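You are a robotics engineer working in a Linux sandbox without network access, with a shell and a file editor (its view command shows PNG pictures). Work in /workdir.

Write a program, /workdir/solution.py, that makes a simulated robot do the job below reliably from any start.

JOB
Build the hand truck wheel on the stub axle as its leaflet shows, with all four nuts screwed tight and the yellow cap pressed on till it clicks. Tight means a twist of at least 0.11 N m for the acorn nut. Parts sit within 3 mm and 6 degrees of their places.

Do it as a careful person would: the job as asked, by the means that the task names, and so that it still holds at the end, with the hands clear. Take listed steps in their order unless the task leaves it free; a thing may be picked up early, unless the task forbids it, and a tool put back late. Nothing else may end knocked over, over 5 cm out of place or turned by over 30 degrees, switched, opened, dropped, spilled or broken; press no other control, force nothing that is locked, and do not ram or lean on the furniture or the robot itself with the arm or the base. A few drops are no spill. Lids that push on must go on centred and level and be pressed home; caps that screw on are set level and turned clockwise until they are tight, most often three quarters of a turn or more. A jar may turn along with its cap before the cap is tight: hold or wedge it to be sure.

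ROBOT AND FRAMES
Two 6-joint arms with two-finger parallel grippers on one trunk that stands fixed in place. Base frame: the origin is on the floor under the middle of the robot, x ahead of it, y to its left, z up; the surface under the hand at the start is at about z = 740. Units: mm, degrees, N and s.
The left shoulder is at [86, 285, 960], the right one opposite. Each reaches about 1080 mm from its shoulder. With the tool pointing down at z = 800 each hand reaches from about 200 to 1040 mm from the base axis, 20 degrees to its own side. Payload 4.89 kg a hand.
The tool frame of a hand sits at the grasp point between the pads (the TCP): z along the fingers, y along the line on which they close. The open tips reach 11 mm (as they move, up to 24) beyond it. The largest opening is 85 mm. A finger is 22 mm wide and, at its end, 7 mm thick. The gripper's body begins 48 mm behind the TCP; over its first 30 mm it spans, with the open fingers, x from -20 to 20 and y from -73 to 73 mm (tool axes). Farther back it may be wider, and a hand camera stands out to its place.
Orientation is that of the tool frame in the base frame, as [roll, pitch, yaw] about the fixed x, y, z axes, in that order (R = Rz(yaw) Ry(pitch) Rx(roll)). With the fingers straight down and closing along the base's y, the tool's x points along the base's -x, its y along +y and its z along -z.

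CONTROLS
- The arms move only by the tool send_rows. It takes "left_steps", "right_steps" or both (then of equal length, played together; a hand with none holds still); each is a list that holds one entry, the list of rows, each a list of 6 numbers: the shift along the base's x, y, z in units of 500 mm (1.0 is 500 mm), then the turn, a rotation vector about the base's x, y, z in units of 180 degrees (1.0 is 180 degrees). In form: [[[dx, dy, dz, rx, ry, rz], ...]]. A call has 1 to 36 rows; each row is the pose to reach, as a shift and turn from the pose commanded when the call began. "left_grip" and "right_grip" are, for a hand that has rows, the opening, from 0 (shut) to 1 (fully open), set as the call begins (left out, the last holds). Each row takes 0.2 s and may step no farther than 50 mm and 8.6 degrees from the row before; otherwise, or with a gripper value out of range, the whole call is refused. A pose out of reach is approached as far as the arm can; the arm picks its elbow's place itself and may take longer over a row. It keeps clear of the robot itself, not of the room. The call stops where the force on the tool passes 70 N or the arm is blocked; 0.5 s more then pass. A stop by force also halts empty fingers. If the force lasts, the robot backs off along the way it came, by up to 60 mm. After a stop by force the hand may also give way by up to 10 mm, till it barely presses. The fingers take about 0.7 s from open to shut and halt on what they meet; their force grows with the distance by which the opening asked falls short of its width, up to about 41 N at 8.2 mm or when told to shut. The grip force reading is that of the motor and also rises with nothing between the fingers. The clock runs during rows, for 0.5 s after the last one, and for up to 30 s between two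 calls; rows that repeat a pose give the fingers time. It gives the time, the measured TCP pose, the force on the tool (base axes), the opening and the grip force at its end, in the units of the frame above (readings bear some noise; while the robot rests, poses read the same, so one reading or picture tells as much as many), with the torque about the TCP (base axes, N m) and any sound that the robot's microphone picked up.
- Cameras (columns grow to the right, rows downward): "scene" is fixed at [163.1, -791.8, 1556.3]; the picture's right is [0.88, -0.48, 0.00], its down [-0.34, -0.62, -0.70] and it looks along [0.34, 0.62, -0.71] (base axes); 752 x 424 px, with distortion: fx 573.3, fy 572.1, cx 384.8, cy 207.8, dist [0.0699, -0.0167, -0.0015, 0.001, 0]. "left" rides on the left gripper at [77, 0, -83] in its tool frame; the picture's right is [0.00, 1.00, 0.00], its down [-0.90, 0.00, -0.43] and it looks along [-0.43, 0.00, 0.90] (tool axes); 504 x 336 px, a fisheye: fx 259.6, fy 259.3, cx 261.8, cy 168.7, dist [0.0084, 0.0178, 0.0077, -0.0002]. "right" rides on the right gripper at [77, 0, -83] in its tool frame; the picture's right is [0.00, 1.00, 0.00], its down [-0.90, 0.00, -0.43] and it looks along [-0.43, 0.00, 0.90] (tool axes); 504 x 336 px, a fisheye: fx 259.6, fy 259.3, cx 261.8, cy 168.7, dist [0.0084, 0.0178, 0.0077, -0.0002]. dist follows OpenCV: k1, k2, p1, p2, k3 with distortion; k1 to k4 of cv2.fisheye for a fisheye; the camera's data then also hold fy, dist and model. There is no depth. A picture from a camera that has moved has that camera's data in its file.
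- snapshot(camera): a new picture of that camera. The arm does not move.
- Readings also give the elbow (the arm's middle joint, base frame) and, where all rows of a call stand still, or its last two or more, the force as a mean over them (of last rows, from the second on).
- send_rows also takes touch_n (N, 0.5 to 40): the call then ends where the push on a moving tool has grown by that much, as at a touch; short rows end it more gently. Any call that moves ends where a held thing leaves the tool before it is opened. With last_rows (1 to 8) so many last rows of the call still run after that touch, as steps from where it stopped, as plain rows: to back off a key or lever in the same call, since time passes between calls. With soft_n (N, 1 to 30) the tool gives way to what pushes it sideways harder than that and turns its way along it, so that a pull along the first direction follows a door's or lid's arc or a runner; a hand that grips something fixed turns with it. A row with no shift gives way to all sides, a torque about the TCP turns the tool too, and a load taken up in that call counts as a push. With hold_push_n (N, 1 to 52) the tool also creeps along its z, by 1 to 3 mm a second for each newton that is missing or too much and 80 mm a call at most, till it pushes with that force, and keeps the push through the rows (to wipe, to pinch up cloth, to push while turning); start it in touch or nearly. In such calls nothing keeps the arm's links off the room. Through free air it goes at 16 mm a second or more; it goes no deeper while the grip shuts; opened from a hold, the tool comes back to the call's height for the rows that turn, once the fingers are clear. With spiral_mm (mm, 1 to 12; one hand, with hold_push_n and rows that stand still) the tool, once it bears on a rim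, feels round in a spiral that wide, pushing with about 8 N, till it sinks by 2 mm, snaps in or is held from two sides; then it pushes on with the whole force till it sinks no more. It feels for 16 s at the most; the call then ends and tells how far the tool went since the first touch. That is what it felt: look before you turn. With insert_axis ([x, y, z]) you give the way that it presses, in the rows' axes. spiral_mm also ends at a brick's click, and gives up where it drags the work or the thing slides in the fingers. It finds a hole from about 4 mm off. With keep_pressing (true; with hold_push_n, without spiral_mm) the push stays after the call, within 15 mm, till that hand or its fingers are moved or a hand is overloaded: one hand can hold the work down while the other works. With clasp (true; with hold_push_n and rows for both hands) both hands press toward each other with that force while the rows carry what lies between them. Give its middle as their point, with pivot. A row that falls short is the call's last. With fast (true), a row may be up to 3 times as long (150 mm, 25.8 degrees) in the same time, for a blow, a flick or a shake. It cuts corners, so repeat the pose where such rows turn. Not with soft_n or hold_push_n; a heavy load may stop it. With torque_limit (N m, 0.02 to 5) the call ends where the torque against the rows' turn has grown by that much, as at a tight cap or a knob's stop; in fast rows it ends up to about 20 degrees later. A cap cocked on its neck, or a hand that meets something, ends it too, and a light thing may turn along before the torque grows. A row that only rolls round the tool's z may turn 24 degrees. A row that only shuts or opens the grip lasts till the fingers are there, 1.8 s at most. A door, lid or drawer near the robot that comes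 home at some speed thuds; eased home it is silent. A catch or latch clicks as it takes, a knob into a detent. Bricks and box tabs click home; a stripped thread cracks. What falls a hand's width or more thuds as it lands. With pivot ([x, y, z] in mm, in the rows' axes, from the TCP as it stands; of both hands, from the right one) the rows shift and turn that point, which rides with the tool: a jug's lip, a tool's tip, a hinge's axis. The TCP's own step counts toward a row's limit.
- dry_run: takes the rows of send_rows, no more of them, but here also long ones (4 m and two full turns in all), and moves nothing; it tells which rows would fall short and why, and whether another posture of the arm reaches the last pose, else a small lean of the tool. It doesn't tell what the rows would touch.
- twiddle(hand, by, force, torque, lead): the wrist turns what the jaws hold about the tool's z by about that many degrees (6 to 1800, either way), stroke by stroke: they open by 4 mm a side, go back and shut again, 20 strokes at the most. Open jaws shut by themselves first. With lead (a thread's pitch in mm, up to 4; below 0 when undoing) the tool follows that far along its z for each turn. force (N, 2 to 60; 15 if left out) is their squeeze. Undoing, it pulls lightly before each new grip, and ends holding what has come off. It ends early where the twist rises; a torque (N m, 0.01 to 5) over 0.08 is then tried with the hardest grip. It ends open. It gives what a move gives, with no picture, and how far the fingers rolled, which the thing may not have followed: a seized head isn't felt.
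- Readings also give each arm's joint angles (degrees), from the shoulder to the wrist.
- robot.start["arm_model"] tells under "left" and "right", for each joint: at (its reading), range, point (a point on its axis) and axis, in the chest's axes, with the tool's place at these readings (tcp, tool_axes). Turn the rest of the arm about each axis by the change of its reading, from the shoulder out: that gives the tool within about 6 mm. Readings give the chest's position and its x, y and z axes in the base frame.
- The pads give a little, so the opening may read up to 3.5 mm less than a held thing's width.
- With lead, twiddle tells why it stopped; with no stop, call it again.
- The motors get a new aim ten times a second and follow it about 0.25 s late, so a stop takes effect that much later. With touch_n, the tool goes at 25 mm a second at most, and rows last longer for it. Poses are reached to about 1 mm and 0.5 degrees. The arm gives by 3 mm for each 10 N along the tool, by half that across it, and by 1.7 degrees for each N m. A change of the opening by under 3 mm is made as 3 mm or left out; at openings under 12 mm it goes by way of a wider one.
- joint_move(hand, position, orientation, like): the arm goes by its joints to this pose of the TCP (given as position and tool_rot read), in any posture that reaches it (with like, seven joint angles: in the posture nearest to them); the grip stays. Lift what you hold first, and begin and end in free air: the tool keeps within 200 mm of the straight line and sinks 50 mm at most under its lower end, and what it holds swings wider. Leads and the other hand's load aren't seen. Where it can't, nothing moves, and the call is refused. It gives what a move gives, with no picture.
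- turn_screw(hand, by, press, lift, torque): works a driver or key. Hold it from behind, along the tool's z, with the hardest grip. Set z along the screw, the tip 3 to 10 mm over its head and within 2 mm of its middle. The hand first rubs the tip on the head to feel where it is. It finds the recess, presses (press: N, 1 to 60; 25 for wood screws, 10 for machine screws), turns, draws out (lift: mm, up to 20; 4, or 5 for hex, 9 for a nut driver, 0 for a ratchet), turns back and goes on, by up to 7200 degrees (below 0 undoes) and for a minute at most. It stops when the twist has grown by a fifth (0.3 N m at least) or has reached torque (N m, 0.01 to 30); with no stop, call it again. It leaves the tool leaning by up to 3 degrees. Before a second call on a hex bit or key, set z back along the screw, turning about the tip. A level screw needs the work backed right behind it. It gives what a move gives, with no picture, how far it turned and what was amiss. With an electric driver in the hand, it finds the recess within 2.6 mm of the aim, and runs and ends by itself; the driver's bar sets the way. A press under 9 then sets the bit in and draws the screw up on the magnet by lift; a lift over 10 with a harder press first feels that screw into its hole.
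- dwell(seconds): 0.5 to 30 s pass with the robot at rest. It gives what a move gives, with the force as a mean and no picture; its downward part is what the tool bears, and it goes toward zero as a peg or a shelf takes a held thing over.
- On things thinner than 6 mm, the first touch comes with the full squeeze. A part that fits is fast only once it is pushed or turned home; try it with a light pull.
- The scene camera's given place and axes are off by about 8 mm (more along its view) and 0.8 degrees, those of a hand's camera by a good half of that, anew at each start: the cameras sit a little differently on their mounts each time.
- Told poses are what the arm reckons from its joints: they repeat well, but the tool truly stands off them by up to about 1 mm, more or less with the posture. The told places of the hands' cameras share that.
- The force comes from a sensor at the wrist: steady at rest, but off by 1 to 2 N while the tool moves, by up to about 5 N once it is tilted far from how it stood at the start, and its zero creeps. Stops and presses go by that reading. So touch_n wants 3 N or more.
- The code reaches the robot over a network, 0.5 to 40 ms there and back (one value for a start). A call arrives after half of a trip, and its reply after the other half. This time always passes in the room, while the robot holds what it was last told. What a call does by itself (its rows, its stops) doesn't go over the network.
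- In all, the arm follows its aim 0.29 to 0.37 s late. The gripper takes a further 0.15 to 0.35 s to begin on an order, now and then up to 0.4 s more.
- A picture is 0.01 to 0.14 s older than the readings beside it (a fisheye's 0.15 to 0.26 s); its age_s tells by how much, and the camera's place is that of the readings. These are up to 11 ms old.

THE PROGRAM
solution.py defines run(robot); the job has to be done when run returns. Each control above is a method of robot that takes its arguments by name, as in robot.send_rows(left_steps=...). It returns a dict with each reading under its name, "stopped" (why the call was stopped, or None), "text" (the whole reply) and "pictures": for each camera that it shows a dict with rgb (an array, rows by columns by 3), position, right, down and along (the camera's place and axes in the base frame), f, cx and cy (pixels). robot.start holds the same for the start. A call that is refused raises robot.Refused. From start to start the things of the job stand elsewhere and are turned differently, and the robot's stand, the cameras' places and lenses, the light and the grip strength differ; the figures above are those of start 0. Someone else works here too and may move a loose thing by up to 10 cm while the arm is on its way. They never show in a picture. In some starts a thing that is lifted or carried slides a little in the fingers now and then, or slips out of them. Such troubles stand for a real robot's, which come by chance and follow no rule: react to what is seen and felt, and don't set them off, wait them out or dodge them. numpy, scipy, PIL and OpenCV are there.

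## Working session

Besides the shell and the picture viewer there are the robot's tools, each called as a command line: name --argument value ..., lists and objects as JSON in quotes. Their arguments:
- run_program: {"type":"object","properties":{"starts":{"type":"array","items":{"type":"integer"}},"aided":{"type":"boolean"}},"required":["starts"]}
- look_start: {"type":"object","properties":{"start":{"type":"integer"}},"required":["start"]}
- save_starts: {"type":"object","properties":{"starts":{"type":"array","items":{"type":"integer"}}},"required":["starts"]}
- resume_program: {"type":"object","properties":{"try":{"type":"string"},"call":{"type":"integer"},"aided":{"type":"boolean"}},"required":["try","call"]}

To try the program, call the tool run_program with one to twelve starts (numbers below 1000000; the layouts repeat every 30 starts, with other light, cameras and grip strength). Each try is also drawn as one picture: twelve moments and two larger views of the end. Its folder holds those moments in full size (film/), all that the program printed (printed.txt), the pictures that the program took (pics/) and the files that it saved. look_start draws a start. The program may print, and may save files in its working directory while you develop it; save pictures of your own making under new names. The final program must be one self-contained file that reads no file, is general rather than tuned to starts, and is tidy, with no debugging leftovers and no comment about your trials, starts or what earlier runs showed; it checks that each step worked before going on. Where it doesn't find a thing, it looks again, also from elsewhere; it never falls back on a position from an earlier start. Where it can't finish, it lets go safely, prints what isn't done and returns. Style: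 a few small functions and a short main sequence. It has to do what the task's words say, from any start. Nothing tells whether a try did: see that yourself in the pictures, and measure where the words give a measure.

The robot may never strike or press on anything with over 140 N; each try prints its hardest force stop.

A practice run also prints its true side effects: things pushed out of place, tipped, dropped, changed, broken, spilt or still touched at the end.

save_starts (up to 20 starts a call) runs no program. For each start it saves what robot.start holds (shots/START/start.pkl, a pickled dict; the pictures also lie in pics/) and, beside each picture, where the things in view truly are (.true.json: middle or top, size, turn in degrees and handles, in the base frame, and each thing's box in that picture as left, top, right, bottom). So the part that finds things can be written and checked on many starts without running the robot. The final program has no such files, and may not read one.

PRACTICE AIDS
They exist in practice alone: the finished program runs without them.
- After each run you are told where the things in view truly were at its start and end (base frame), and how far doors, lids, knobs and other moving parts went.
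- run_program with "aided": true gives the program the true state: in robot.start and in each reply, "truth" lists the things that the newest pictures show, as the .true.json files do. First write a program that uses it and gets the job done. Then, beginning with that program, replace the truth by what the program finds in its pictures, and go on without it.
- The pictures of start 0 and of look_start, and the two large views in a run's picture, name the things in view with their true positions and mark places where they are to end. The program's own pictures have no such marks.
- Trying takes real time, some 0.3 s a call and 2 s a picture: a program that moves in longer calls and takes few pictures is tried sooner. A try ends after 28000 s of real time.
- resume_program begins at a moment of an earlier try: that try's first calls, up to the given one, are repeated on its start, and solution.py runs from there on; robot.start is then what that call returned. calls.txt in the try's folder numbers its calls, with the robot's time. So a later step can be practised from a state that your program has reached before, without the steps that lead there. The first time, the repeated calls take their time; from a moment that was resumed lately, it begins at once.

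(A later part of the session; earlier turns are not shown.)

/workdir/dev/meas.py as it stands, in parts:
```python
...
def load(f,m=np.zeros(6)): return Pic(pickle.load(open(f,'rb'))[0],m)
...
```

run_program --starts '[30,31,32,33,34,36,37,38,39,40,41,42]' --aided true

```text
start 30: the program ran to its end; ended at 1167 s after 647 calls; force stops 0; side effects: none; picture: runs/016_start30/film.png
truly, at the start (base frame, mm): axle collar middle [702.0, -16.0, 748.0], turned 174.0 degrees; axle washer middle [730.0, -278.0, 755.0], turned -90.0 degrees; ball bearing middle [695.0, -86.0, 745.0], turned -16.0 degrees; wheel hub middle [365.0, -105.0, 766.0], turned 107.0 degrees; spacer sleeve middle [604.0, -504.0, 752.0], turned 86.0 degrees; ball bearing middle [875.0, -421.0, 745.0], turned 177.0 degrees; foam tire middle [651.0, 138.0, 766.0], turned -107.0 degrees; rim plate middle [433.0, -301.0, 746.0], turned 69.0 degrees; axle washer middle [730.0, -342.0, 755.0], turned -90.0 degrees; acorn nut middle [532.0, 345.0, 747.0], turned -119.0 degrees; acorn nut middle [647.0, 422.0, 747.0], turned -18.0 degrees; acorn nut middle [362.0, 109.0, 747.0], turned 2.0 degrees; acorn nut middle [773.0, 322.0, 747.0], turned -59.0 degrees; axle cap middle [595.0, -384.0, 751.0], turned -178.0 degrees; wheel leaflet middle [896.0, -114.0, 873.0], turned -88.0 degrees
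truly, at the end (base frame, mm): wheel hub middle [565.0, -99.0, 799.0], turned 70.0 degrees; ball bearing middle [565.0, -100.0, 814.0], turned 131.0 degrees; foam tire middle [566.0, -100.0, 795.0], turned -112.0 degrees; rim plate middle [566.0, -99.0, 813.0], turned 70.0 degrees; axle washer middle [730.0, -342.0, 755.0], turned -90.0 degrees; acorn nut middle [531.0, -116.0, 821.0], turned -34.0 degrees; acorn nut middle [589.0, -123.0, 821.0], turned 118.0 degrees; acorn nut middle [599.0, -83.0, 821.0], turned -125.0 degrees; acorn nut middle [549.0, -65.0, 821.0], turned -34.0 degrees; axle cap middle [595.0, -384.0, 751.0], turned -178.0 degrees
[229] no bearing found
[253] no bearing found
[278] no bearing found
[887] the nut does not go on
[919] the nut does not go on
[961] the nut does not go on
[1005] the nut is not between the fingers
[1022] there is no way to grip the nut
[1078] no nut found
[1084] there is no way to grip the nut
[1100] there is no way to grip the nut
[1110] the fingers met something over the nut
[1125] there is no way to grip the nut
[1140] there is no way to grip the nut
[1144] there is no way to grip the nut
[1160] the fingers met something over the nut
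[1167] Not done: nut, washer, cap

start 31: the program ran to its end; ended at 927 s after 493 calls; force stops 1, the hardest at 241 N; side effects: pressed on wheel bench with the arm or base; picture: runs/016_start31/film.png
truly, at the start (base frame, mm): axle collar middle [442.0, -138.0, 748.0], turned -161.0 degrees; axle washer middle [775.0, -225.0, 755.0], turned -89.0 degrees; ball bearing middle [735.0, -91.0, 745.0], turned 113.0 degrees; wheel hub middle [408.0, -273.0, 766.0], turned -84.0 degrees; spacer sleeve middle [536.0, -77.0, 752.0], turned 79.0 degrees; ball bearing middle [710.0, -403.0, 745.0], turned 110.0 degrees; foam tire middle [473.0, 216.0, 766.0], turned 127.0 degrees; rim plate middle [629.0, -521.0, 746.0], turned -161.0 degrees; axle washer middle [780.0, -292.0, 755.0], turned -90.0 degrees; acorn nut middle [676.0, 230.0, 747.0], turned 22.0 degrees; acorn nut middle [755.0, 62.0, 747.0], turned 119.0 degrees; acorn nut middle [704.0, 287.0, 747.0], turned 159.0 degrees; acorn nut middle [704.0, 25.0, 747.0], turned 121.0 degrees; axle cap middle [723.0, -201.0, 751.0], turned -157.0 degrees
truly, at the end (base frame, mm): axle collar middle [615.0, -50.0, 762.0], turned -176.0 degrees; axle washer middle [615.0, -51.0, 771.0], turned -59.0 degrees; ball bearing middle [615.0, -50.0, 778.0], turned 72.0 degrees; wheel hub middle [615.0, -51.0, 799.0], turned -143.0 degrees; spacer sleeve middle [615.0, -50.0, 796.0], turned 18.0 degrees; ball bearing middle [615.0, -50.0, 814.0], turned 66.0 degrees; foam tire middle [615.0, -52.0, 795.0], turned 75.0 degrees; rim plate middle [615.0, -51.0, 813.0], turned -142.0 degrees; axle washer middle [780.0, -292.0, 755.0], turned -90.0 degrees; acorn nut middle [662.0, 199.0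, 747.0], turned 138.0 degrees; acorn nut middle [586.0, -79.0, 821.0], turned -177.0 degrees; acorn nut middle [704.0, 287.0, 747.0], turned 159.0 degrees; acorn nut middle [652.0, -56.0, 821.0], turned 109.0 degrees; axle cap middle [723.0, -201.0, 751.0], turned -157.0 degrees; wheel leaflet middle [936.0, -44.0, 873.0], turned -92.0 degrees
[158] the fingers missed the nut
[172] the fingers missed the nut
[186] the fingers missed the nut
[201] the fingers missed the nut
[222] the fingers missed the nut
[242] the fingers missed the nut
[878] the nut does not get tight
[902] the right arm did not get through
[906] the right arm did not get through
[909] the right arm did not get through
[910] the right arm did not get through
[912] the right arm did not get through
[914] the right arm did not get through
[916] the right arm did not get through
[917] the right arm did not get through
[919] the right arm did not get through
[920] the right arm did not get through
[922] the right arm did not get through
[923] the right arm did not get through
[924] the right arm did not get through
[926] the right arm did not get through
[927] the right arm did not get through
[927] Not done: nut, nut, nut, washer, cap

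start 32: the program ran to its end; ended at 1195 s after 663 calls; force stops 0; side effects: none; picture: runs/016_start32/film.png
truly, at the start (base frame, mm): axle collar middle [599.0, -277.0, 748.0], turned 15.0 degrees; axle washer middle [880.0, -378.0, 755.0], turned -90.0 degrees; ball bearing middle [815.0, -318.0, 745.0], turned 140.0 degrees; wheel hub middle [607.0, -406.0, 766.0], turned 0.0 degrees; spacer sleeve middle [622.0, -575.0, 752.0], turned 148.0 degrees; ball bearing middle [956.0, -500.0, 745.0], turned 15.0 degrees; foam tire middle [516.0, -95.0, 766.0], turned 25.0 degrees; rim plate middle [809.0, -590.0, 746.0], turned -137.0 degrees; axle washer middle [876.0, -451.0, 755.0], turned -89.0 degrees; acorn nut middle [866.0, 84.0, 747.0], turned -110.0 degrees; acorn nut middle [501.0, 94.0, 747.0], turned -16.0 degrees; acorn nut middle [869.0, 225.0, 747.0], turned 168.0 degrees; acorn nut middle [731.0, 181.0, 747.0], turned -102.0 degrees; axle cap middle [1042.0, -518.0, 751.0], turned 20.0 degrees
truly, at the end (base frame, mm): wheel hub middle [715.0, -200.0, 799.0], turned -6.0 degrees; foam tire middle [715.0, -199.0, 795.0], turned -58.0 degrees; rim plate middle [715.0, -200.0, 813.0], turned 173.0 degrees; axle washer middle [715.0, -200.0, 821.0], turned -68.0 degrees; acorn nut middle [745.0, -176.0, 821.0], turned -21.0 degrees; acorn nut middle [692.0, -170.0, 821.0], turned -22.0 degrees; acorn nut middle [739.0, -229.0, 821.0], turned -54.0 degrees; acorn nut middle [686.0, -223.0, 821.0], turned -50.0 degrees; axle cap middle [715.0, -200.0, 834.0], turned 7.0 degrees; filter cover middle [690.0, 710.0, 773.0], turned -90.0 degrees
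[210] the right arm did not get through
[308] the nut slipped out of the fingers
[829] the nut slipped out of the fingers
[854] the fingers missed the nut
[871] the fingers missed the nut
[884] the fingers missed the nut
[897] the fingers missed the nut
[1195] The wheel is built.

start 33: the program ran to its end; ended at 1024 s after 572 calls; force stops 0; side effects: none; picture: runs/016_start33/film.png
truly, at the start (base frame, mm): axle collar middle [358.0, -427.0, 748.0], turned 57.0 degrees; axle washer middle [730.0, -328.0, 755.0], turned -90.0 degrees; ball bearing middle [461.0, -365.0, 745.0], turned 61.0 degrees; wheel hub middle [680.0, -99.0, 766.0], turned -25.0 degrees; spacer sleeve middle [603.0, -326.0, 752.0], turned -102.0 degrees; ball bearing middle [703.0, -226.0, 745.0], turned 75.0 degrees; foam tire middle [502.0, 134.0, 766.0], turned 71.0 degrees; rim plate middle [561.0, -549.0, 746.0], turned 94.0 degrees; axle washer middle [730.0, -392.0, 755.0], turned -90.0 degrees; acorn nut middle [570.0, 344.0, 747.0], turned -176.0 degrees; acorn nut middle [696.0, 138.0, 747.0], turned -29.0 degrees; acorn nut middle [676.0, 265.0, 747.0], turned 46.0 degrees; acorn nut middle [581.0, 299.0, 747.0], turned -124.0 degrees; axle cap middle [450.0, -180.0, 751.0], turned 23.0 degrees; wheel leaflet middle [891.0, -208.0, 873.0], turned -88.0 degrees
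truly, at the end (base frame, mm): axle collar middle [565.0, -150.0, 762.0], turned 101.0 degrees; axle washer middle [565.0, -150.0, 771.0], turned -38.0 degrees; wheel hub middle [565.0, -150.0, 799.0], turned -4.0 degrees; spacer sleeve middle [565.0, -150.0, 796.0], turned -128.0 degrees; ball bearing middle [565.0, -150.0, 778.0], turned 67.0 degrees; foam tire middle [565.0, -150.0, 795.0], turned 66.0 degrees; rim plate middle [565.0, -149.0, 813.0], turned 176.0 degrees; axle washer middle [565.0, -150.0, 821.0], turned -92.0 degrees; acorn nut middle [540.0, -121.0, 821.0], turned -51.0 degrees; acorn nut middle [594.0, -125.0, 821.0], turned 41.0 degrees; acorn nut middle [537.0, -175.0, 821.0], turned 12.0 degrees; acorn nut middle [590.0, -178.0, 821.0], turned -141.0 degrees; axle cap middle [565.0, -150.0, 834.0], turned 22.0 degrees
[123] the washer slipped out of the fingers
[675] the nut slipped out of the fingers
[966] the fingers missed the washer
[1024] The wheel is built.

start 34: the program ran to its end; ended at 1506 s after 812 calls; force stops 0; side effects: none; picture: runs/016_start34/film.png
truly, at the start (base frame, mm): axle collar middle [725.0, -155.0, 748.0], turned -173.0 degrees; axle washer middle [780.0, -378.0, 755.0], turned -90.0 degrees; ball bearing middle [730.0, -293.0, 745.0], turned 157.0 degrees; wheel hub middle [508.0, -297.0, 766.0], turned -78.0 degrees; spacer sleeve middle [749.0, -209.0, 752.0], turned 83.0 degrees; ball bearing middle [681.0, -414.0, 745.0], turned 143.0 degrees; foam tire middle [454.0, -20.0, 766.0], turned 174.0 degrees; rim plate middle [517.0, -518.0, 746.0], turned -5.0 degrees; axle washer middle [780.0, -442.0, 755.0], turned -90.0 degrees; acorn nut middle [680.0, -95.0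, 747.0], turned -126.0 degrees; acorn nut middle [867.0, 113.0, 747.0], turned 99.0 degrees; acorn nut middle [705.0, 121.0, 747.0], turned 68.0 degrees; acorn nut middle [550.0, 135.0, 747.0], turned 38.0 degrees; axle cap middle [643.0, -327.0, 751.0], turned -140.0 degrees
truly, at the end (base frame, mm): wheel hub middle [615.0, -200.0, 799.0], turned -101.0 degrees; ball bearing middle [615.0, -200.0, 814.0], turned 139.0 degrees; foam tire middle [614.0, -200.0, 795.0], turned 118.0 degrees; rim plate middle [615.0, -200.0, 813.0], turned -12.0 degrees; axle washer middle [780.0, -442.0, 755.0], turned -90.0 degrees; acorn nut middle [647.0, -179.0, 821.0], turned 6.0 degrees; acorn nut middle [645.0, -219.0, 821.0], turned 2.0 degrees; acorn nut middle [583.0, -221.0, 821.0], turned 5.0 degrees; acorn nut middle [594.0, -168.0, 821.0], turned -25.0 degrees; axle cap middle [605.0, -424.0, 751.0], turned -64.0 degrees; filter cover middle [590.0, 710.0, 773.0], turned -90.0 degrees
[163] the fingers missed the nut
[178] the fingers missed the nut
[191] the fingers missed the nut
[205] the fingers missed the nut
[220] the fingers missed the nut
[236] the fingers missed the nut
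[251] the fingers missed the nut
[265] the fingers missed the nut
[281] the fingers missed the nut
[296] the fingers missed the nut
[488] the fingers missed the nut
[691] the fingers missed the nut
[705] the fingers missed the nut
[722] the fingers missed the nut
[1127] the nut does not go on
[1175] the nut is not between the fingers
[1205] no nut found
[1237] no nut found
[1269] no nut found
[1301] no nut found
[1333] no nut found
[1365] no nut found
[1397] no nut found
[1428] no nut found
[1465] no nut found
[1498] no nut found
[1506] Not done: nut, washer, cap

start 36: the program ran to its end; ended at 149 s after 95 calls; force stops 0; side effects: none; picture: runs/016_start36/film.png
truly, at the start (base frame, mm): axle collar middle [738.0, -163.0, 748.0], turned 140.0 degrees; axle washer middle [780.0, -328.0, 755.0], turned -90.0 degrees; ball bearing middle [600.0, -243.0, 745.0], turned -100.0 degrees; wheel hub middle [462.0, -235.0, 766.0], turned 93.0 degrees; spacer sleeve middle [661.0, -233.0, 752.0], turned 118.0 degrees; ball bearing middle [794.0, -562.0, 745.0], turned -72.0 degrees; foam tire middle [659.0, 17.0, 766.0], turned -59.0 degrees; rim plate middle [649.0, -370.0, 746.0], turned -121.0 degrees; axle washer middle [775.0, -389.0, 755.0], turned -94.0 degrees; acorn nut middle [422.0, -71.0, 747.0], turned -148.0 degrees; acorn nut middle [853.0, 288.0, 747.0], turned -170.0 degrees; acorn nut middle [936.0, 187.0, 747.0], turned -103.0 degrees; acorn nut middle [587.0, 185.0, 747.0], turned 4.0 degrees; axle cap middle [700.0, -491.0, 751.0], turned 122.0 degrees; wheel leaflet middle [944.0, -212.0, 873.0], turned -92.0 degrees
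truly, at the end (base frame, mm): axle collar middle [738.0, -163.0, 748.0], turned 140.0 degrees; axle washer middle [780.0, -328.0, 755.0], turned -90.0 degrees; ball bearing middle [600.0, -243.0, 745.0], turned -100.0 degrees; wheel hub middle [462.0, -235.0, 766.0], turned 93.0 degrees; spacer sleeve middle [661.0, -233.0, 752.0], turned 118.0 degrees; ball bearing middle [794.0, -562.0, 745.0], turned -72.0 degrees; foam tire middle [659.0, 17.0, 766.0], turned -59.0 degrees; rim plate middle [649.0, -370.0, 746.0], turned -121.0 degrees; axle washer middle [775.0, -389.0, 755.0], turned -94.0 degrees; acorn nut middle [422.0, -71.0, 747.0], turned -148.0 degrees; acorn nut middle [853.0, 288.0, 747.0], turned -170.0 degrees; acorn nut middle [936.0, 187.0, 747.0], turned -103.0 degrees; acorn nut middle [587.0, 185.0, 747.0], turned 4.0 degrees; axle cap middle [700.0, -491.0, 751.0], turned 122.0 degrees; filter cover middle [590.0, 760.0, 773.0], turned -90.0 degrees
[60] the stub axle does not show clearly
[104] the stub axle does not show clearly
[143] the stub axle does not show clearly
[149] Not done: collar, washer, bearing, hub, sleeve, bearing, tire, rim, nut, nut, nut, nut, washer, cap

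start 37: the program ran to its end; ended at 978 s after 528 calls; force stops 0; side effects: none; picture: runs/016_start37/film.png
truly, at the start (base frame, mm): axle collar middle [761.0, 27.0, 748.0], turned 93.0 degrees; axle washer middle [780.0, -328.0, 755.0], turned -90.0 degrees; ball bearing middle [501.0, -220.0, 745.0], turned 19.0 degrees; wheel hub middle [609.0, -350.0, 766.0], turned -75.0 degrees; spacer sleeve middle [778.0, -232.0, 752.0], turned -137.0 degrees; ball bearing middle [725.0, -444.0, 745.0], turned 166.0 degrees; foam tire middle [846.0, 286.0, 766.0], turned 143.0 degrees; rim plate middle [676.0, -622.0, 746.0], turned 145.0 degrees; axle washer middle [780.0, -392.0, 755.0], turned -90.0 degrees; acorn nut middle [472.0, -154.0, 747.0], turned 151.0 degrees; acorn nut middle [726.0, 72.0, 747.0], turned -131.0 degrees; acorn nut middle [482.0, 214.0, 747.0], turned 40.0 degrees; acorn nut middle [611.0, 198.0, 747.0], turned 155.0 degrees; axle cap middle [694.0, -54.0, 751.0], turned 28.0 degrees
truly, at the end (base frame, mm): wheel hub middle [615.0, -149.0, 799.0], turned -105.0 degrees; ball bearing middle [615.0, -150.0, 814.0], turned 165.0 degrees; foam tire middle [614.0, -149.0, 795.0], turned 37.0 degrees; rim plate middle [614.0, -149.0, 813.0], turned 164.0 degrees; axle washer middle [615.0, -150.0, 821.0], turned -90.0 degrees; acorn nut middle [648.0, -130.0, 821.0], turned 90.0 degrees; acorn nut middle [582.0, -168.0, 821.0], turned -26.0 degrees; acorn nut middle [644.0, -176.0, 821.0], turned 95.0 degrees; acorn nut middle [596.0, -116.0, 821.0], turned -92.0 degrees; axle cap middle [615.0, -150.0, 834.0], turned 129.0 degrees; filter cover middle [590.0, 760.0, 773.0], turned -90.0 degrees
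[178] the right arm did not get through
[792] the right arm did not get through
[826] the nut does not go on
[935] the cap does not go on
[978] The wheel is built.

start 38: the program ran to its end; ended at 1304 s after 743 calls; force stops 0; side effects: none; picture: runs/016_start38/film.png
truly, at the start (base frame, mm): axle collar middle [849.0, -296.0, 748.0], turned 112.0 degrees; axle washer middle [730.0, -178.0, 755.0], turned -90.0 degrees; ball bearing middle [655.0, -57.0, 745.0], turned 105.0 degrees; wheel hub middle [393.0, -40.0, 766.0], turned -90.0 degrees; spacer sleeve middle [643.0, -116.0, 752.0], turned 164.0 degrees; ball bearing middle [654.0, -190.0, 745.0], turned 178.0 degrees; foam tire middle [584.0, 239.0, 766.0], turned 83.0 degrees; rim plate middle [637.0, -425.0, 746.0], turned 10.0 degrees; axle washer middle [725.0, -249.0, 755.0], turned -86.0 degrees; acorn nut middle [464.0, 99.0, 747.0], turned 170.0 degrees; acorn nut middle [294.0, 319.0, 747.0], turned 46.0 degrees; acorn nut middle [673.0, 410.0, 747.0], turned 160.0 degrees; acorn nut middle [768.0, 256.0, 747.0], turned -170.0 degrees; axle cap middle [833.0, -431.0, 751.0], turned 113.0 degrees; wheel leaflet middle [882.0, -1.0, 873.0], turned -93.0 degrees
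truly, at the end (base frame, mm): wheel hub middle [565.0, 1.0, 799.0], turned -97.0 degrees; foam tire middle [565.0, 0.0, 795.0], turned 76.0 degrees; rim plate middle [566.0, 0.0, 813.0], turned 84.0 degrees; axle washer middle [565.0, 0.0, 821.0], turned -68.0 degrees; acorn nut middle [595.0, 24.0, 821.0], turned -139.0 degrees; acorn nut middle [589.0, -29.0, 821.0], turned 2.0 degrees; acorn nut middle [542.0, 30.0, 821.0], turned -51.0 degrees; acorn nut middle [535.0, -23.0, 821.0], turned -17.0 degrees; axle cap middle [565.0, 0.0, 834.0], turned 158.0 degrees
[156] the fingers missed the nut
[169] the fingers missed the nut
[183] the fingers missed the nut
[198] the fingers missed the nut
[214] the fingers missed the nut
[228] the fingers missed the nut
[736] the right arm did not get through
[737] the right arm did not get through
[739] the right arm did not get through
[740] the right arm did not get through
[755] the right arm did not get through
[756] the right arm did not get through
[757] the right arm did not get through
[759] the right arm did not get through
[942] the fingers missed the nut
[957] the right arm did not get through
[958] the right arm did not get through
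[960] the right arm did not get through
[980] the right arm did not get through
[981] the right arm did not get through
[983] the right arm did not get through
[984] the right arm did not get through
[1003] the fingers missed the nut
[1016] the right arm did not get through
[1018] the right arm did not get through
[1022] the nut slipped out of the fingers
[1042] the right arm did not get through
[1044] the right arm did not get through
[1045] the right arm did not get through
[1304] The wheel is built.

start 39: the program ran to its end; ended at 587 s after 336 calls; force stops 0; side effects: none; picture: runs/016_start39/film.png
truly, at the start (base frame, mm): axle collar middle [777.0, -508.0, 748.0], turned 104.0 degrees; axle washer middle [878.0, -273.0, 755.0], turned -88.0 degrees; ball bearing middle [470.0, -327.0, 745.0], turned 116.0 degrees; wheel hub middle [744.0, -304.0, 766.0], turned -121.0 degrees; spacer sleeve middle [869.0, -125.0, 752.0], turned 56.0 degrees; ball bearing middle [860.0, -445.0, 745.0], turned -12.0 degrees; foam tire middle [757.0, 198.0, 766.0], turned 171.0 degrees; rim plate middle [590.0, -547.0, 746.0], turned 143.0 degrees; axle washer middle [880.0, -342.0, 755.0], turned -90.0 degrees; acorn nut middle [564.0, 60.0, 747.0], turned 130.0 degrees; acorn nut middle [889.0, 342.0, 747.0], turned 102.0 degrees; acorn nut middle [669.0, 31.0, 747.0], turned -77.0 degrees; acorn nut middle [841.0, 381.0, 747.0], turned -11.0 degrees; axle cap middle [1015.0, -389.0, 751.0], turned 18.0 degrees
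truly, at the end (base frame, mm): ball bearing middle [470.0, -327.0, 745.0], turned 116.0 degrees; wheel hub middle [715.0, -99.0, 799.0], turned -90.0 degrees; spacer sleeve middle [715.0, -100.0, 796.0], turned 109.0 degrees; foam tire middle [757.0, 198.0, 766.0], turned 171.0 degrees; rim plate middle [590.0, -547.0, 746.0], turned 143.0 degrees; axle washer middle [880.0, -342.0, 755.0], turned -90.0 degrees; acorn nut middle [564.0, 60.0, 747.0], turned 130.0 degrees; acorn nut middle [889.0, 342.0, 747.0], turned 102.0 degrees; acorn nut middle [531.0, 0.0, 752.0], turned -88.0 degrees; acorn nut middle [841.0, 381.0, 747.0], turned -11.0 degrees; axle cap middle [1015.0, -389.0, 751.0], turned 18.0 degrees
[76] the fingers missed the collar
[245] no bearing found
[271] no bearing found
[296] no bearing found
[322] no bearing found
[347] no bearing found
[372] no bearing found
[398] no bearing found
[424] no bearing found
[449] no bearing found
[474] no bearing found
[501] no bearing found
[526] no bearing found
[552] no bearing found
[578] no bearing found
[587] Not done: bearing, tire, rim, nut, nut, nut, nut, washer, cap

start 40: the program ran to its end; ended at 971 s after 529 calls; force stops 3, the hardest at 405 N; side effects: tw tire is still touched; pressed on wheel bench with the arm or base; picture: runs/016_start40/film.png
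truly, at the start (base frame, mm): axle collar middle [651.0, -307.0, 748.0], turned -173.0 degrees; axle washer middle [826.0, -279.0, 755.0], turned -94.0 degrees; ball bearing middle [833.0, -71.0, 745.0], turned 38.0 degrees; wheel hub middle [523.0, -240.0, 766.0], turned 94.0 degrees; spacer sleeve middle [762.0, -151.0, 752.0], turned 159.0 degrees; ball bearing middle [752.0, -272.0, 745.0], turned -73.0 degrees; foam tire middle [516.0, 117.0, 766.0], turned -81.0 degrees; rim plate middle [496.0, -475.0, 746.0], turned 101.0 degrees; axle washer middle [830.0, -342.0, 755.0], turned -90.0 degrees; acorn nut middle [725.0, 207.0, 747.0], turned -46.0 degrees; acorn nut middle [729.0, 267.0, 747.0], turned -155.0 degrees; acorn nut middle [536.0, 276.0, 747.0], turned -63.0 degrees; acorn nut middle [696.0, 328.0, 747.0], turned 97.0 degrees; axle cap middle [951.0, -356.0, 751.0], turned 35.0 degrees
truly, at the end (base frame, mm): ball bearing middle [665.0, -101.0, 814.0], turned 85.0 degrees; wheel hub middle [665.0, -101.0, 799.0], turned 85.0 degrees; foam tire middle [665.0, -101.0, 796.0], turned -134.0 degrees; rim plate middle [665.0, -101.0, 814.0], turned 175.0 degrees; axle washer middle [830.0, -342.0, 755.0], turned -90.0 degrees; acorn nut middle [695.0, -77.0, 822.0], turned 39.0 degrees; acorn nut middle [636.0, -126.0, 821.0], turned -19.0 degrees; acorn nut middle [641.0, -73.0, 823.0], turned -142.0 degrees; acorn nut middle [665.0, 198.0, 747.0], turned 68.0 degrees; axle cap middle [951.0, -356.0, 751.0], turned 35.0 degrees; wheel leaflet middle [985.0, -24.0, 873.0], turned -91.0 degrees
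[793] the fingers missed the nut
[807] the fingers missed the nut
[821] the fingers missed the nut
[833] the fingers missed the nut
[846] the fingers missed the nut
[861] the fingers missed the nut
[874] the fingers missed the nut
[887] the fingers missed the nut
[900] the fingers missed the nut
[913] the fingers missed the nut
[960] the right arm did not get through
[967] the right arm did not get through
[969] the right arm did not get through
[970] the right arm did not get through
[970] the right arm did not get through
[971] the right arm did not get through
[971] Not done: nut, washer, cap

start 41: the program ran to its end; ended at 966 s after 529 calls; force stops 0; side effects: none; picture: runs/016_start41/film.png
truly, at the start (base frame, mm): axle collar middle [701.0, -180.0, 748.0], turned -31.0 degrees; axle washer middle [780.0, -328.0, 755.0], turned -90.0 degrees; ball bearing middle [860.0, -432.0, 745.0], turned -171.0 degrees; wheel hub middle [507.0, -300.0, 766.0], turned 122.0 degrees; spacer sleeve middle [825.0, -484.0, 752.0], turned -32.0 degrees; ball bearing middle [762.0, -185.0, 745.0], turned 54.0 degrees; foam tire middle [478.0, 42.0, 766.0], turned -147.0 degrees; rim plate middle [532.0, -530.0, 746.0], turned -136.0 degrees; axle washer middle [780.0, -392.0, 755.0], turned -90.0 degrees; acorn nut middle [729.0, 296.0, 747.0], turned -34.0 degrees; acorn nut middle [788.0, 24.0, 747.0], turned -127.0 degrees; acorn nut middle [774.0, -90.0, 747.0], turned 26.0 degrees; acorn nut middle [723.0, 247.0, 747.0], turned 141.0 degrees; axle cap middle [884.0, -488.0, 751.0], turned 140.0 degrees; wheel leaflet middle [949.0, -133.0, 873.0], turned -89.0 degrees
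truly, at the end (base frame, mm): axle collar middle [615.0, -150.0, 762.0], turned -22.0 degrees; axle washer middle [615.0, -150.0, 771.0], turned -33.0 degrees; ball bearing middle [615.0, -150.0, 814.0], turned -157.0 degrees; wheel hub middle [615.0, -149.0, 799.0], turned 173.0 degrees; spacer sleeve middle [615.0, -150.0, 796.0], turned 5.0 degrees; ball bearing middle [615.0, -150.0, 778.0], turned 86.0 degrees; foam tire middle [614.0, -149.0, 795.0], turned 160.0 degrees; rim plate middle [615.0, -149.0, 813.0], turned -98.0 degrees; axle washer middle [615.0, -150.0, 821.0], turned -89.0 degrees; acorn nut middle [638.0, -179.0, 821.0], turned 37.0 degrees; acorn nut middle [585.0, -172.0, 821.0], turned -22.0 degrees; acorn nut middle [645.0, -126.0, 821.0], turned -22.0 degrees; acorn nut middle [592.0, -119.0, 821.0], turned -83.0 degrees; axle cap middle [615.0, -150.0, 834.0], turned 140.0 degrees; filter cover middle [590.0, 760.0, 773.0], turned -90.0 degrees
[594] the fingers missed the nut
[966] The wheel is built.

start 42: the program ran to its end; ended at 998 s after 573 calls; force stops 0; side effects: none; picture: runs/016_start42/film.png
truly, at the start (base frame, mm): axle collar middle [400.0, -212.0, 748.0], turned -178.0 degrees; axle washer middle [727.0, -376.0, 755.0], turned -94.0 degrees; ball bearing middle [693.0, -170.0, 745.0], turned 114.0 degrees; wheel hub middle [588.0, -401.0, 766.0], turned 141.0 degrees; spacer sleeve middle [313.0, -347.0, 752.0], turned 2.0 degrees; ball bearing middle [711.0, -622.0, 745.0], turned -139.0 degrees; foam tire middle [405.0, 41.0, 766.0], turned 125.0 degrees; rim plate middle [472.0, -612.0, 746.0], turned 10.0 degrees; axle washer middle [728.0, -447.0, 755.0], turned -84.0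 degrees; acorn nut middle [329.0, 280.0, 747.0], turned -151.0 degrees; acorn nut middle [597.0, 272.0, 747.0], turned -151.0 degrees; acorn nut middle [685.0, -29.0, 747.0], turned 36.0 degrees; acorn nut middle [768.0, 108.0, 747.0], turned 13.0 degrees; axle cap middle [439.0, -292.0, 751.0], turned -1.0 degrees; wheel leaflet middle [872.0, -266.0, 873.0], turned -88.0 degrees
truly, at the end (base frame, mm): axle collar middle [565.0, -200.0, 762.0], turned 174.0 degrees; axle washer middle [565.0, -200.0, 771.0], turned -104.0 degrees; ball bearing middle [565.0, -200.0, 778.0], turned 59.0 degrees; wheel hub middle [564.0, -200.0, 799.0], turned 81.0 degrees; spacer sleeve middle [565.0, -200.0, 796.0], turned 6.0 degrees; ball bearing middle [565.0, -200.0, 814.0], turned -129.0 degrees; foam tire middle [564.0, -200.0, 795.0], turned 70.0 degrees; rim plate middle [564.0, -200.0, 813.0], turned -10.0 degrees; axle washer middle [728.0, -447.0, 755.0], turned -84.0 degrees; acorn nut middle [329.0, 280.0, 747.0], turned -151.0 degrees; acorn nut middle [542.0, -169.0, 821.0], turned 98.0 degrees; acorn nut middle [595.0, -178.0, 821.0], turned 35.0 degrees; acorn nut middle [533.0, -222.0, 821.0], turned -24.0 degrees; axle cap middle [456.0, -375.0, 751.0], turned 29.0 degrees; filter cover middle [540.0, 710.0, 773.0], turned -90.0 degrees
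[483] the fingers missed the nut
[496] the fingers missed the nut
[511] the fingers missed the nut
[527] the fingers missed the nut
[541] the fingers missed the nut
[554] the fingers missed the nut
[712] the fingers met something over the nut
[888] the right arm did not get through
[896] the right arm did not get through
[904] the right arm did not get through
[912] the right arm did not get through
[920] the right arm did not get through
[931] the right arm did not get through
[938] the right arm did not get through
[946] the right arm did not get through
[953] the right arm did not get through
[960] the right arm did not get through
[968] the right arm did not get through
[976] the right arm did not get through
[984] the right arm did not get through
[991] the right arm did not get through
[998] Not done: nut, washer, cap
```

```bash
cd /workdir; cat > dev/lg.sh <<'E'
#!/bin/bash
# lg.sh RUN FROM_T TO_T
awk -v a=$2 -v b=$3 '{ if (match($0,/^  [0-9]+ t[0-9]+/)) { split($0,f," "); t=substr(f[2],2)+0 } if (t>=a && t<=b) print }' runs/$1/log.txt | sed 's/stopped in row/row/; s/(right hand): //; s/the force on the tool changed by as much as/TOUCH/; s/the torque grew by the amount asked.*/TORQUE/; s/np.float64//g; s/array//g' | grep -v SPIRAL | cut -c1-${4:-190}
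E
chmod +x dev/lg.sh; dev/lg.sh 016_start31 145 175; echo ......; dev/lg.sh 016_start31 868 910 330
```

```text
  85 t147 r go.travel 9 {'fast': True, 'grip': 85} p[752.8  61.  820.2] F[-0.3 -1.   0. ] Tz-0.03 gap85.2   
  87 t148 r look_at.spin 4  p[752.7  61.  820.2] F[-0.7 -0.6 -0.2] Tz-0.03 gap85.2   
 MEASURE #88 merit 10.0 sharp 0.80 washer c[749.62  67.58 753.36] tilt 0.0 yaw 0.0 dir -180 | err [134.62 117.58 -17.64] true tilt 0 yaw -21.0
 MEASURE #88 merit 13.2 sharp 1.32 nut c[754.96  60.85 749.31] tilt 89.6 yaw 11.4 dir -152 | err [-0.04 -1.15  2.31] true tilt 90 yaw 119.0
 FIT recognise #88 moved [-0.81  0.24  0.  ] turned [ 0.   -0.    0.55] len 403 sharp 1.28 nut c[754.1   61.18 747.5 ] tilt 90.0 yaw -61.2 dir -151 | err [-0.9  -0.82  0.5 ] true tilt 90 yaw
TAKE nut [754.1   61.18 747.5 ] aside=True
  89 t154 r go.travel 12 {'fast': True, 'grip': 32} p[753.5  61.4 789.9] F[-0.6 -0.8 -0.6] Tz-0.01 gap32.0   
  90 t156 r take.lower 7 {'touch_n': 6} p[753.4  61.3 765.3] F[-0.8 -0.4  0. ] Tz-0.04 gap32.0   
  91 t157 r take.grip 1 {'grip': 0} p[753.4  61.3 765.2] F[-0.7 -0.5  0. ] Tz-0.05 gap17.2   
  92 t158 r take.grip 1 {'grip': 32} p[753.4  61.3 765.2] F[-0.7 -0.4 -0.3] Tz-0.04 gap32.0   
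!!! the fingers missed the nut
EXAMINE nut [754.1   61.18 747.5 ] 1.00
  93 t160 r go.travel 2  p[753.6  61.2 819.3] F[-0.8 -0.4 -0.5] Tz-0.05 gap32.0   
  94 t162 r go.travel 6 {'fast': True, 'grip': 85} p[754.4  60.9 816.4] F[-0.4 -0.6 -0.2] Tz-0.02 gap85.2   
  96 t163 r look_at.spin 4  p[754.4  60.9 816.6] F[-0.4  0.  -0.3] Tz-0.02 gap85.2   
 MEASURE #97 merit 9.1 sharp 0.85 washer c[749.15  69.01 749.69] tilt 57.1 yaw 129.1 dir -52 | err [134.15 119.01 -21.31] true tilt 0 yaw -21.0
 MEASURE #97 merit 15.1 sharp 1.38 nut c[754.29  61.42 748.69] tilt 90.1 yaw 118.6 dir -153 | err [-0.71 -0.58  1.69] true tilt 90 yaw 119.0
 FIT recognise #97 moved [0.38 0.15 0.  ] turned [-0.   -0.    0.98] len 412 sharp 1.36 nut c[754.57  61.74 747.5 ] tilt 90.0 yaw 118.0 dir -152 | err [-0.43 -0.26  0.5 ] true tilt 90 yaw 11
TAKE nut [754.57  61.74 747.5 ] aside=True
  98 t167 r go.travel 8 {'fast': True, 'grip': 32} p[754.5  61.8 790.6] F[-0.7 -1.  -1.2] Tz-0.03 gap32.0   
  99 t169 r take.lower 7 {'touch_n': 6} p[754.5  61.5 765.8] F[-1.3 -0.3 -0.3] Tz0.0 gap32.0   
  100 t170 r take.grip 1 {'grip': 0} p[754.4  61.5 765.8] F[-0.9 -0.4 -0.2] Tz-0.01 gap17.2   
  101 t172 r take.grip 1 {'grip': 32} p[754.4  61.6 765.8] F[-1.1 -0.6 -0.3] Tz-0.01 gap32.0   
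!!! the fingers missed the nut
EXAMINE nut [754.57  61.74 747.5 ] 1.00
  102 t173 r go.travel 2  p[754.2  61.6 818.4] F[-0.1 -0.8 -0.3] Tz-0.03 gap32.0   
......
  464 t874 r screw_down.spin 36 {'torque_limit': 0.06} p[586.5 -79.4 844.4] F[-1.  -1.  -0.1] Tz-0.04 gap12.8   
  465 t878 r screw_down.spin 15 {'torque_limit': 0.06} p[586.6 -79.5 844.4] F[-1.8 -0.4  0.4] Tz-0.03 gap12.8   
!!! the nut does not get tight
EXAMINE nut [673.89 231.97 751.  ] 0.95
  466 t879 r go.travel 1  p[586.  -79.8 865.6] F[-1.3 -0.9 -0.4] Tz-0.04 gap12.8   
  467 t882 r go.travel 12 {'fast': True, 'grip': 85} p[674.4 208.6 815.7] F[-1.1 -0.3  0.9] Tz-0.1 gap84.8   
  469 t884 r look_at.spin 4  p[674.5 208.4 815.4] F[-1.4 -0.3  0.5] Tz-0.1 gap84.8   
 MEASURE #470 merit 11.3 sharp 0.99 washer c[683.57 234.49 749.03] tilt 10.5 yaw -1.9 dir 173 | err [ 68.57 285.49 -21.97] true tilt 0 yaw -59.0
 MEASURE #470 merit 15.8 sharp 1.58 nut c[676.54 229.59 748.65] tilt 91.7 yaw 156.4 dir 116 | err [ 0.54 -0.41  1.65] true tilt 90 yaw 22.0
 FIT recognise #470 moved [0.38 0.06 0.  ] turned [-0.   -0.   -1.17] len 413 sharp 1.46 nut c[676.71 229.54 747.5 ] tilt 90.0 yaw -155.4 dir 115 | err [ 0.71 -0.46  0.5 ] true tilt 90 yaw 22.0
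TAKE nut [676.71 229.54 747.5 ] aside=False
  471 t888 r go.travel 10 {'fast': True, 'grip': 32} p[681.  220.6 792.6] F[-1.5 -0.7  0.8] Tz-0.11 gap32.4   
  472 t890 r take.lower 7 {'touch_n': 6} p[680.8 220.8 767.6] F[-1.1 -0.2  1.1] Tz-0.13 gap32.4   
  473 t891 r take.grip 1 {'grip': 0} p[680.7 220.8 767.6] F[-0.8 -0.2  0.9] Tz-0.12 gap13.2   
  474 t896 r go.travel 20  p[588.  184.1 776.1] F[ 0.2 -1.8 -2.1] Tz0.19 gap13.2   
  475 t898 r let_go.lower 5 {'touch_n': 4} p[588.1 183.9 761.9] F[-0.1 -1.9 -1.1] Tz0.25 gap13.2 row 5 TOUCH   
  476 t899 r let_go.grip 1 {'grip': 27} p[588.1 183.9 761.9] F[ 0.  -1.6 -1.6] Tz0.19 gap27.2   
EXAMINE nut [605.09 174.12 752.01] 1.00
  477 t901 r go.travel 1  p[587.7 183.9 800.4] F[ 0.  -1.8 -2.7] Tz0.19 gap27.2   
  478 t902 r go.travel 9 {'fast': True, 'grip': 85} p[705.3 184.2 834. ] F[ 51.8 -10.8   8.5] Tz0.61 gap22.0 row 1 the force on the tool passed its limit at 24  
!!! the right arm did not get through
EXAMINE nut [701.89 283.97 751.  ] 0.92
  479 t906 r go.travel 11 {'fast': True, 'grip': 85} p[720.8 138.7 890.9] F[ 30.  -28.3  11.3] Tz2.16 gap38.8 row 1 the arm was blocked (forearm on something ou  
!!! the right arm did not get through
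EXAMINE nut [605.09 174.12 752.01] 1.00
  480 t909 r go.travel 1  p[740.5 128.6 914.5] F[ 1.1 -2.3 -3.1] Tz0.21 gap53.6   ["right hand out of reach, approached as far as the arm can: row 1 (row 1: the arm would meet the robot's body; short by 34.0 mm and 0.0 degrees)"]
!!! the right arm did not get through
EXAMINE nut [605.09 174.12 752.01] 1.00
  481 t910 r go.travel 2  p[741.1 129.4 946.4] F[ 0.1 -2.2 -3.4] Tz0.25 gap53.6   ["right hand out of reach, approached as far as the arm can: row 2 (row 2: the arm would meet the robot's body; short by 21.0 mm and 0.0 degrees)"]
!!! the right arm did not get through
EXAMINE nut [605.09 174.12 752.01] 1.00
```

```bash
cd /workdir; dev/lg.sh 016_start40 925 971 330
```

```text
  508 t926 l take.grip 1 {'grip': 0} p[693.8 326.5 767.5] F[0.2 0.4 1.2] Tz-0.01 gap13.2   
  509 t929 l go.travel 11  p[576.9 200.9 781.8] F[-0.3  0.4  0.3] Tz-0.01 gap13.2   
  510 t930 l let_go.lower 5 {'touch_n': 4} p[577.1 201.1 767.4] F[-0.2  0.2  1. ] Tz-0.01 gap13.2 row 5 (left hand): TOUCH w  
  511 t932 l let_go.grip 1 {'grip': 27} p[577.1 201.1 767.4] F[-0.2  0.2  0.7] Tz-0.01 gap27.1   
EXAMINE nut [580.23 199.21 751.52] 1.00
  512 t936 l go.travel 15 {'fast': True} p[ 450.3  519.9 1100.2] F[ 0.4 -0.5  0.3] Tz0.0 gap27.1   
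  513 t941 r go.travel 21 {'fast': True, 'grip': 85} p[580.1 198.9 820.7] F[0.  0.2 0.7] Tz-0.01 gap85.1   
  515 t942 r look_at.spin 4  p[580.2 198.7 820.8] F[-0.2  0.2  0.1] Tz-0.01 gap85.1   
 MEASURE #516 merit 10.2 sharp 0.82 washer c[572.88 192.36 750.55] tilt 0.0 yaw -0.0 dir -180 | err [-92.12 292.36 -20.45] true tilt 0 yaw -100.0
 MEASURE #516 merit 15.2 sharp 1.50 nut c[578.79 199.19 748.3 ] tilt 90.0 yaw 62.3 dir 148 | err [ 0.79 -0.81  1.3 ] true tilt 90 yaw 60.0
 FIT recognise #516 moved [-0.45 -0.06  0.  ] turned [-0.   0.   1.5] len 405 sharp 1.48 nut c[578.5  199.39 747.5 ] tilt 90.0 yaw 59.3 dir 149 | err [ 0.5  -0.61  0.5 ] true tilt 90 yaw 60.0
TAKE nut [578.5  199.39 747.5 ] aside=False
  517 t946 r go.travel 7 {'fast': True, 'grip': 32} p[587.7 194.3 793.1] F[-0.3 -1.2 -1. ] Tz-0.1 gap31.7   
  518 t948 r take.lower 7 {'touch_n': 6} p[588.  194.3 767.5] F[-0.7 -1.  -0.9] Tz-0.09 gap31.7   
  519 t949 r take.grip 1 {'grip': 0} p[588.  194.3 767.4] F[-0.6 -0.8 -0.9] Tz-0.07 gap12.9   
  520 t954 r go.travel 20  p[562.4 184.7 775.8] F[1.7 1.8 4. ] Tz-0.27 gap12.9   
  521 t956 r let_go.lower 5 {'touch_n': 4} p[562.3 184.6 762.8] F[2.2 2.  5.3] Tz-0.32 gap12.9 row 5 TOUCH   
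  522 t957 r let_go.grip 1 {'grip': 27} p[562.2 184.6 762.7] F[1.9 1.8 4.3] Tz-0.29 gap27.1   
EXAMINE nut [580.14 174.47 752.76] 1.00
  523 t958 r go.travel 1  p[562.2 184.3 806.1] F[1.8 1.6 4. ] Tz-0.29 gap27.1   
  524 t960 r go.travel 18 {'fast': True, 'grip': 85} p[634.4 196.5 819.8] F[262.1 246.9  55.4] Tz-22.84 gap40.3 row 1 the force on the tool passed its limit at 40  
!!! the right arm did not get through
EXAMINE nut [580.14 174.47 752.76] 1.00
  525 t967 r go.travel 1  p[772.6  25.4 901.9] F[80.7 -1.  44.7] Tz-2.79 gap18.2 row 1 the force on the tool passed its limit at 11  
!!! the right arm did not get through
==== <lambda> () call 525 t967 cap[ 949. -357.]0.95 nut[1033.  435.]0.44 nut[ 307. -233.]0.23 washer[ 835. -341.]0.86 collar[729. -95.]0.45 collar[ 723. -141.]0.37 collar[ 885. -161.]0.20 nut[ 387. -377.]0.20 nut[518. 125.]0.29 nut[580. 174.]1.00
  526 t969 r go.travel 21 {'fast': True} p[793.3  41.9 908.7] F[3.  2.8 2.9] Tz-0.53 gap19.1 row 2 the force on the tool passed its limit at 13  ['right hand out of reach, approached as far as the arm can: row 1 (row 1: joint 3, 5 at its end (1 is at the shoulder); short by 50.0 mm and 0.0 degrees)']
!!! the right arm did not get through
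  527 t970 r go.travel 20 {'fast': True} p[788.   37.9 907.4] F[9.7 2.1 7.1] Tz-0.65 gap19.1   ['right hand out of reach, approached as far as the arm can: row 1 (row 1: joint 5 at its end (1 is at the shoulder); short by 41.0 mm and 0.0 degrees)']
!!! the right arm did not get through
==== <lambda> () call 527 t970 cap[ 949. -357.]0.95 nut[1033.  435.]0.44 nut[ 307. -233.]0.23 washer[ 835. -341.]0.86 collar[729. -95.]0.45 collar[ 723. -141.]0.37 collar[ 885. -161.]0.20 nut[ 387. -377.]0.20 nut[518. 125.]0.29 nut[580. 174.]1.00
  528 t970 r go.travel 20 {'fast': True} p[787.9  38.1 906.9] F[ 6.6 -2.7  4.7] Tz-0.21 gap18.8   ['right hand out of reach, approached as far as the arm can: row 1 (row 1: joint 5 at its end (1 is at the shoulder); short by 43.0 mm and 0.0 degrees)']
!!! the right arm did not get through
  529 t971 r go.travel 20 {'fast': True} p[787.9  37.8 907.2] F[ 4.7 -3.3 11.3] Tz-0.16 gap19.1   ['right hand out of reach, approached as far as the arm can: row 1 (row 1: joint 5 at its end (1 is at the shoulder); short by 44.0 mm and 0.0 degrees)']
!!! the right arm did not get through
!!! Not done: nut, washer, cap
```

```bash
cd /workdir; grep -n -E '^ *(47[4-9]|480)\b' runs/016_start31/calls.txt | cut -c1-900; grep ' 478 t' runs/016_start31/log.txt; grep ' 524 t' runs/016_start40/log.txt; python3 -c "
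import pickle,pprint
s=pickle.load(open('shots/0/start.pkl','rb')); pprint.pprint(s['arm_model']['right'],width=200)"
```

```text
474:474 895.9 s send_rows
475:475 897.8 s send_rows
476:476 899.3 s send_rows
477:477 900.6 s send_rows
478:478 902.2 s send_rows
479:479 905.5 s send_rows
480:480 908.7 s send_rows
  478 t902 r go.travel 9 {'fast': True, 'grip': 85} p[705.3 184.2 834. ] F[ 51.8 -10.8   8.5] Tz0.61 gap22.0 stopped in row 1 (right hand): the force on the tool passed its limit at 24  
  524 t960 r go.travel 18 {'fast': True, 'grip': 85} p[634.4 196.5 819.8] F[262.1 246.9  55.4] Tz-22.84 gap40.3 stopped in row 1 (right hand): the force on the tool passed its limit at 40  
{'at': [15.35, 6.89, 0.0, 94.89, 101.79, 89.99, 15.33],
 'axis': [[0.0, 0.0, 1.0], [-0.2646, 0.9643, 0.0], [0.0, 0.0, 0.0], [-0.2646, 0.9643, 0.0], [0.2646, -0.9643, 0.0], [-0.9643, -0.2646, -0.0001], [0.0001, 0.0001, -1.0]],
 'point': [[60.0, -420.0, 0.0], [23.5, -286.9, 0.0], [23.5, -286.9, 0.0], [107.3, -399.8, 421.9], [477.4, -298.2, 341.9], [443.8, -175.7, 341.9], [540.2, -149.3, 241.9]],
 'range': [[-170.0, 170.0], [-95.0, 112.0], [0.0, 0.0], [2.0, 164.0], [-66.0, 273.0], [-170.0, 170.0], [-175.0, 175.0]],
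 'slides': [False, False, False, False, False, False, False],
 'tcp': [540.2, -149.2, 99.8],
 'tool_axes': [[-1.0, -0.0002, -0.0001], [-0.0002, 1.0, 0.0001], [0.0001, 0.0001, -1.0]]}
```

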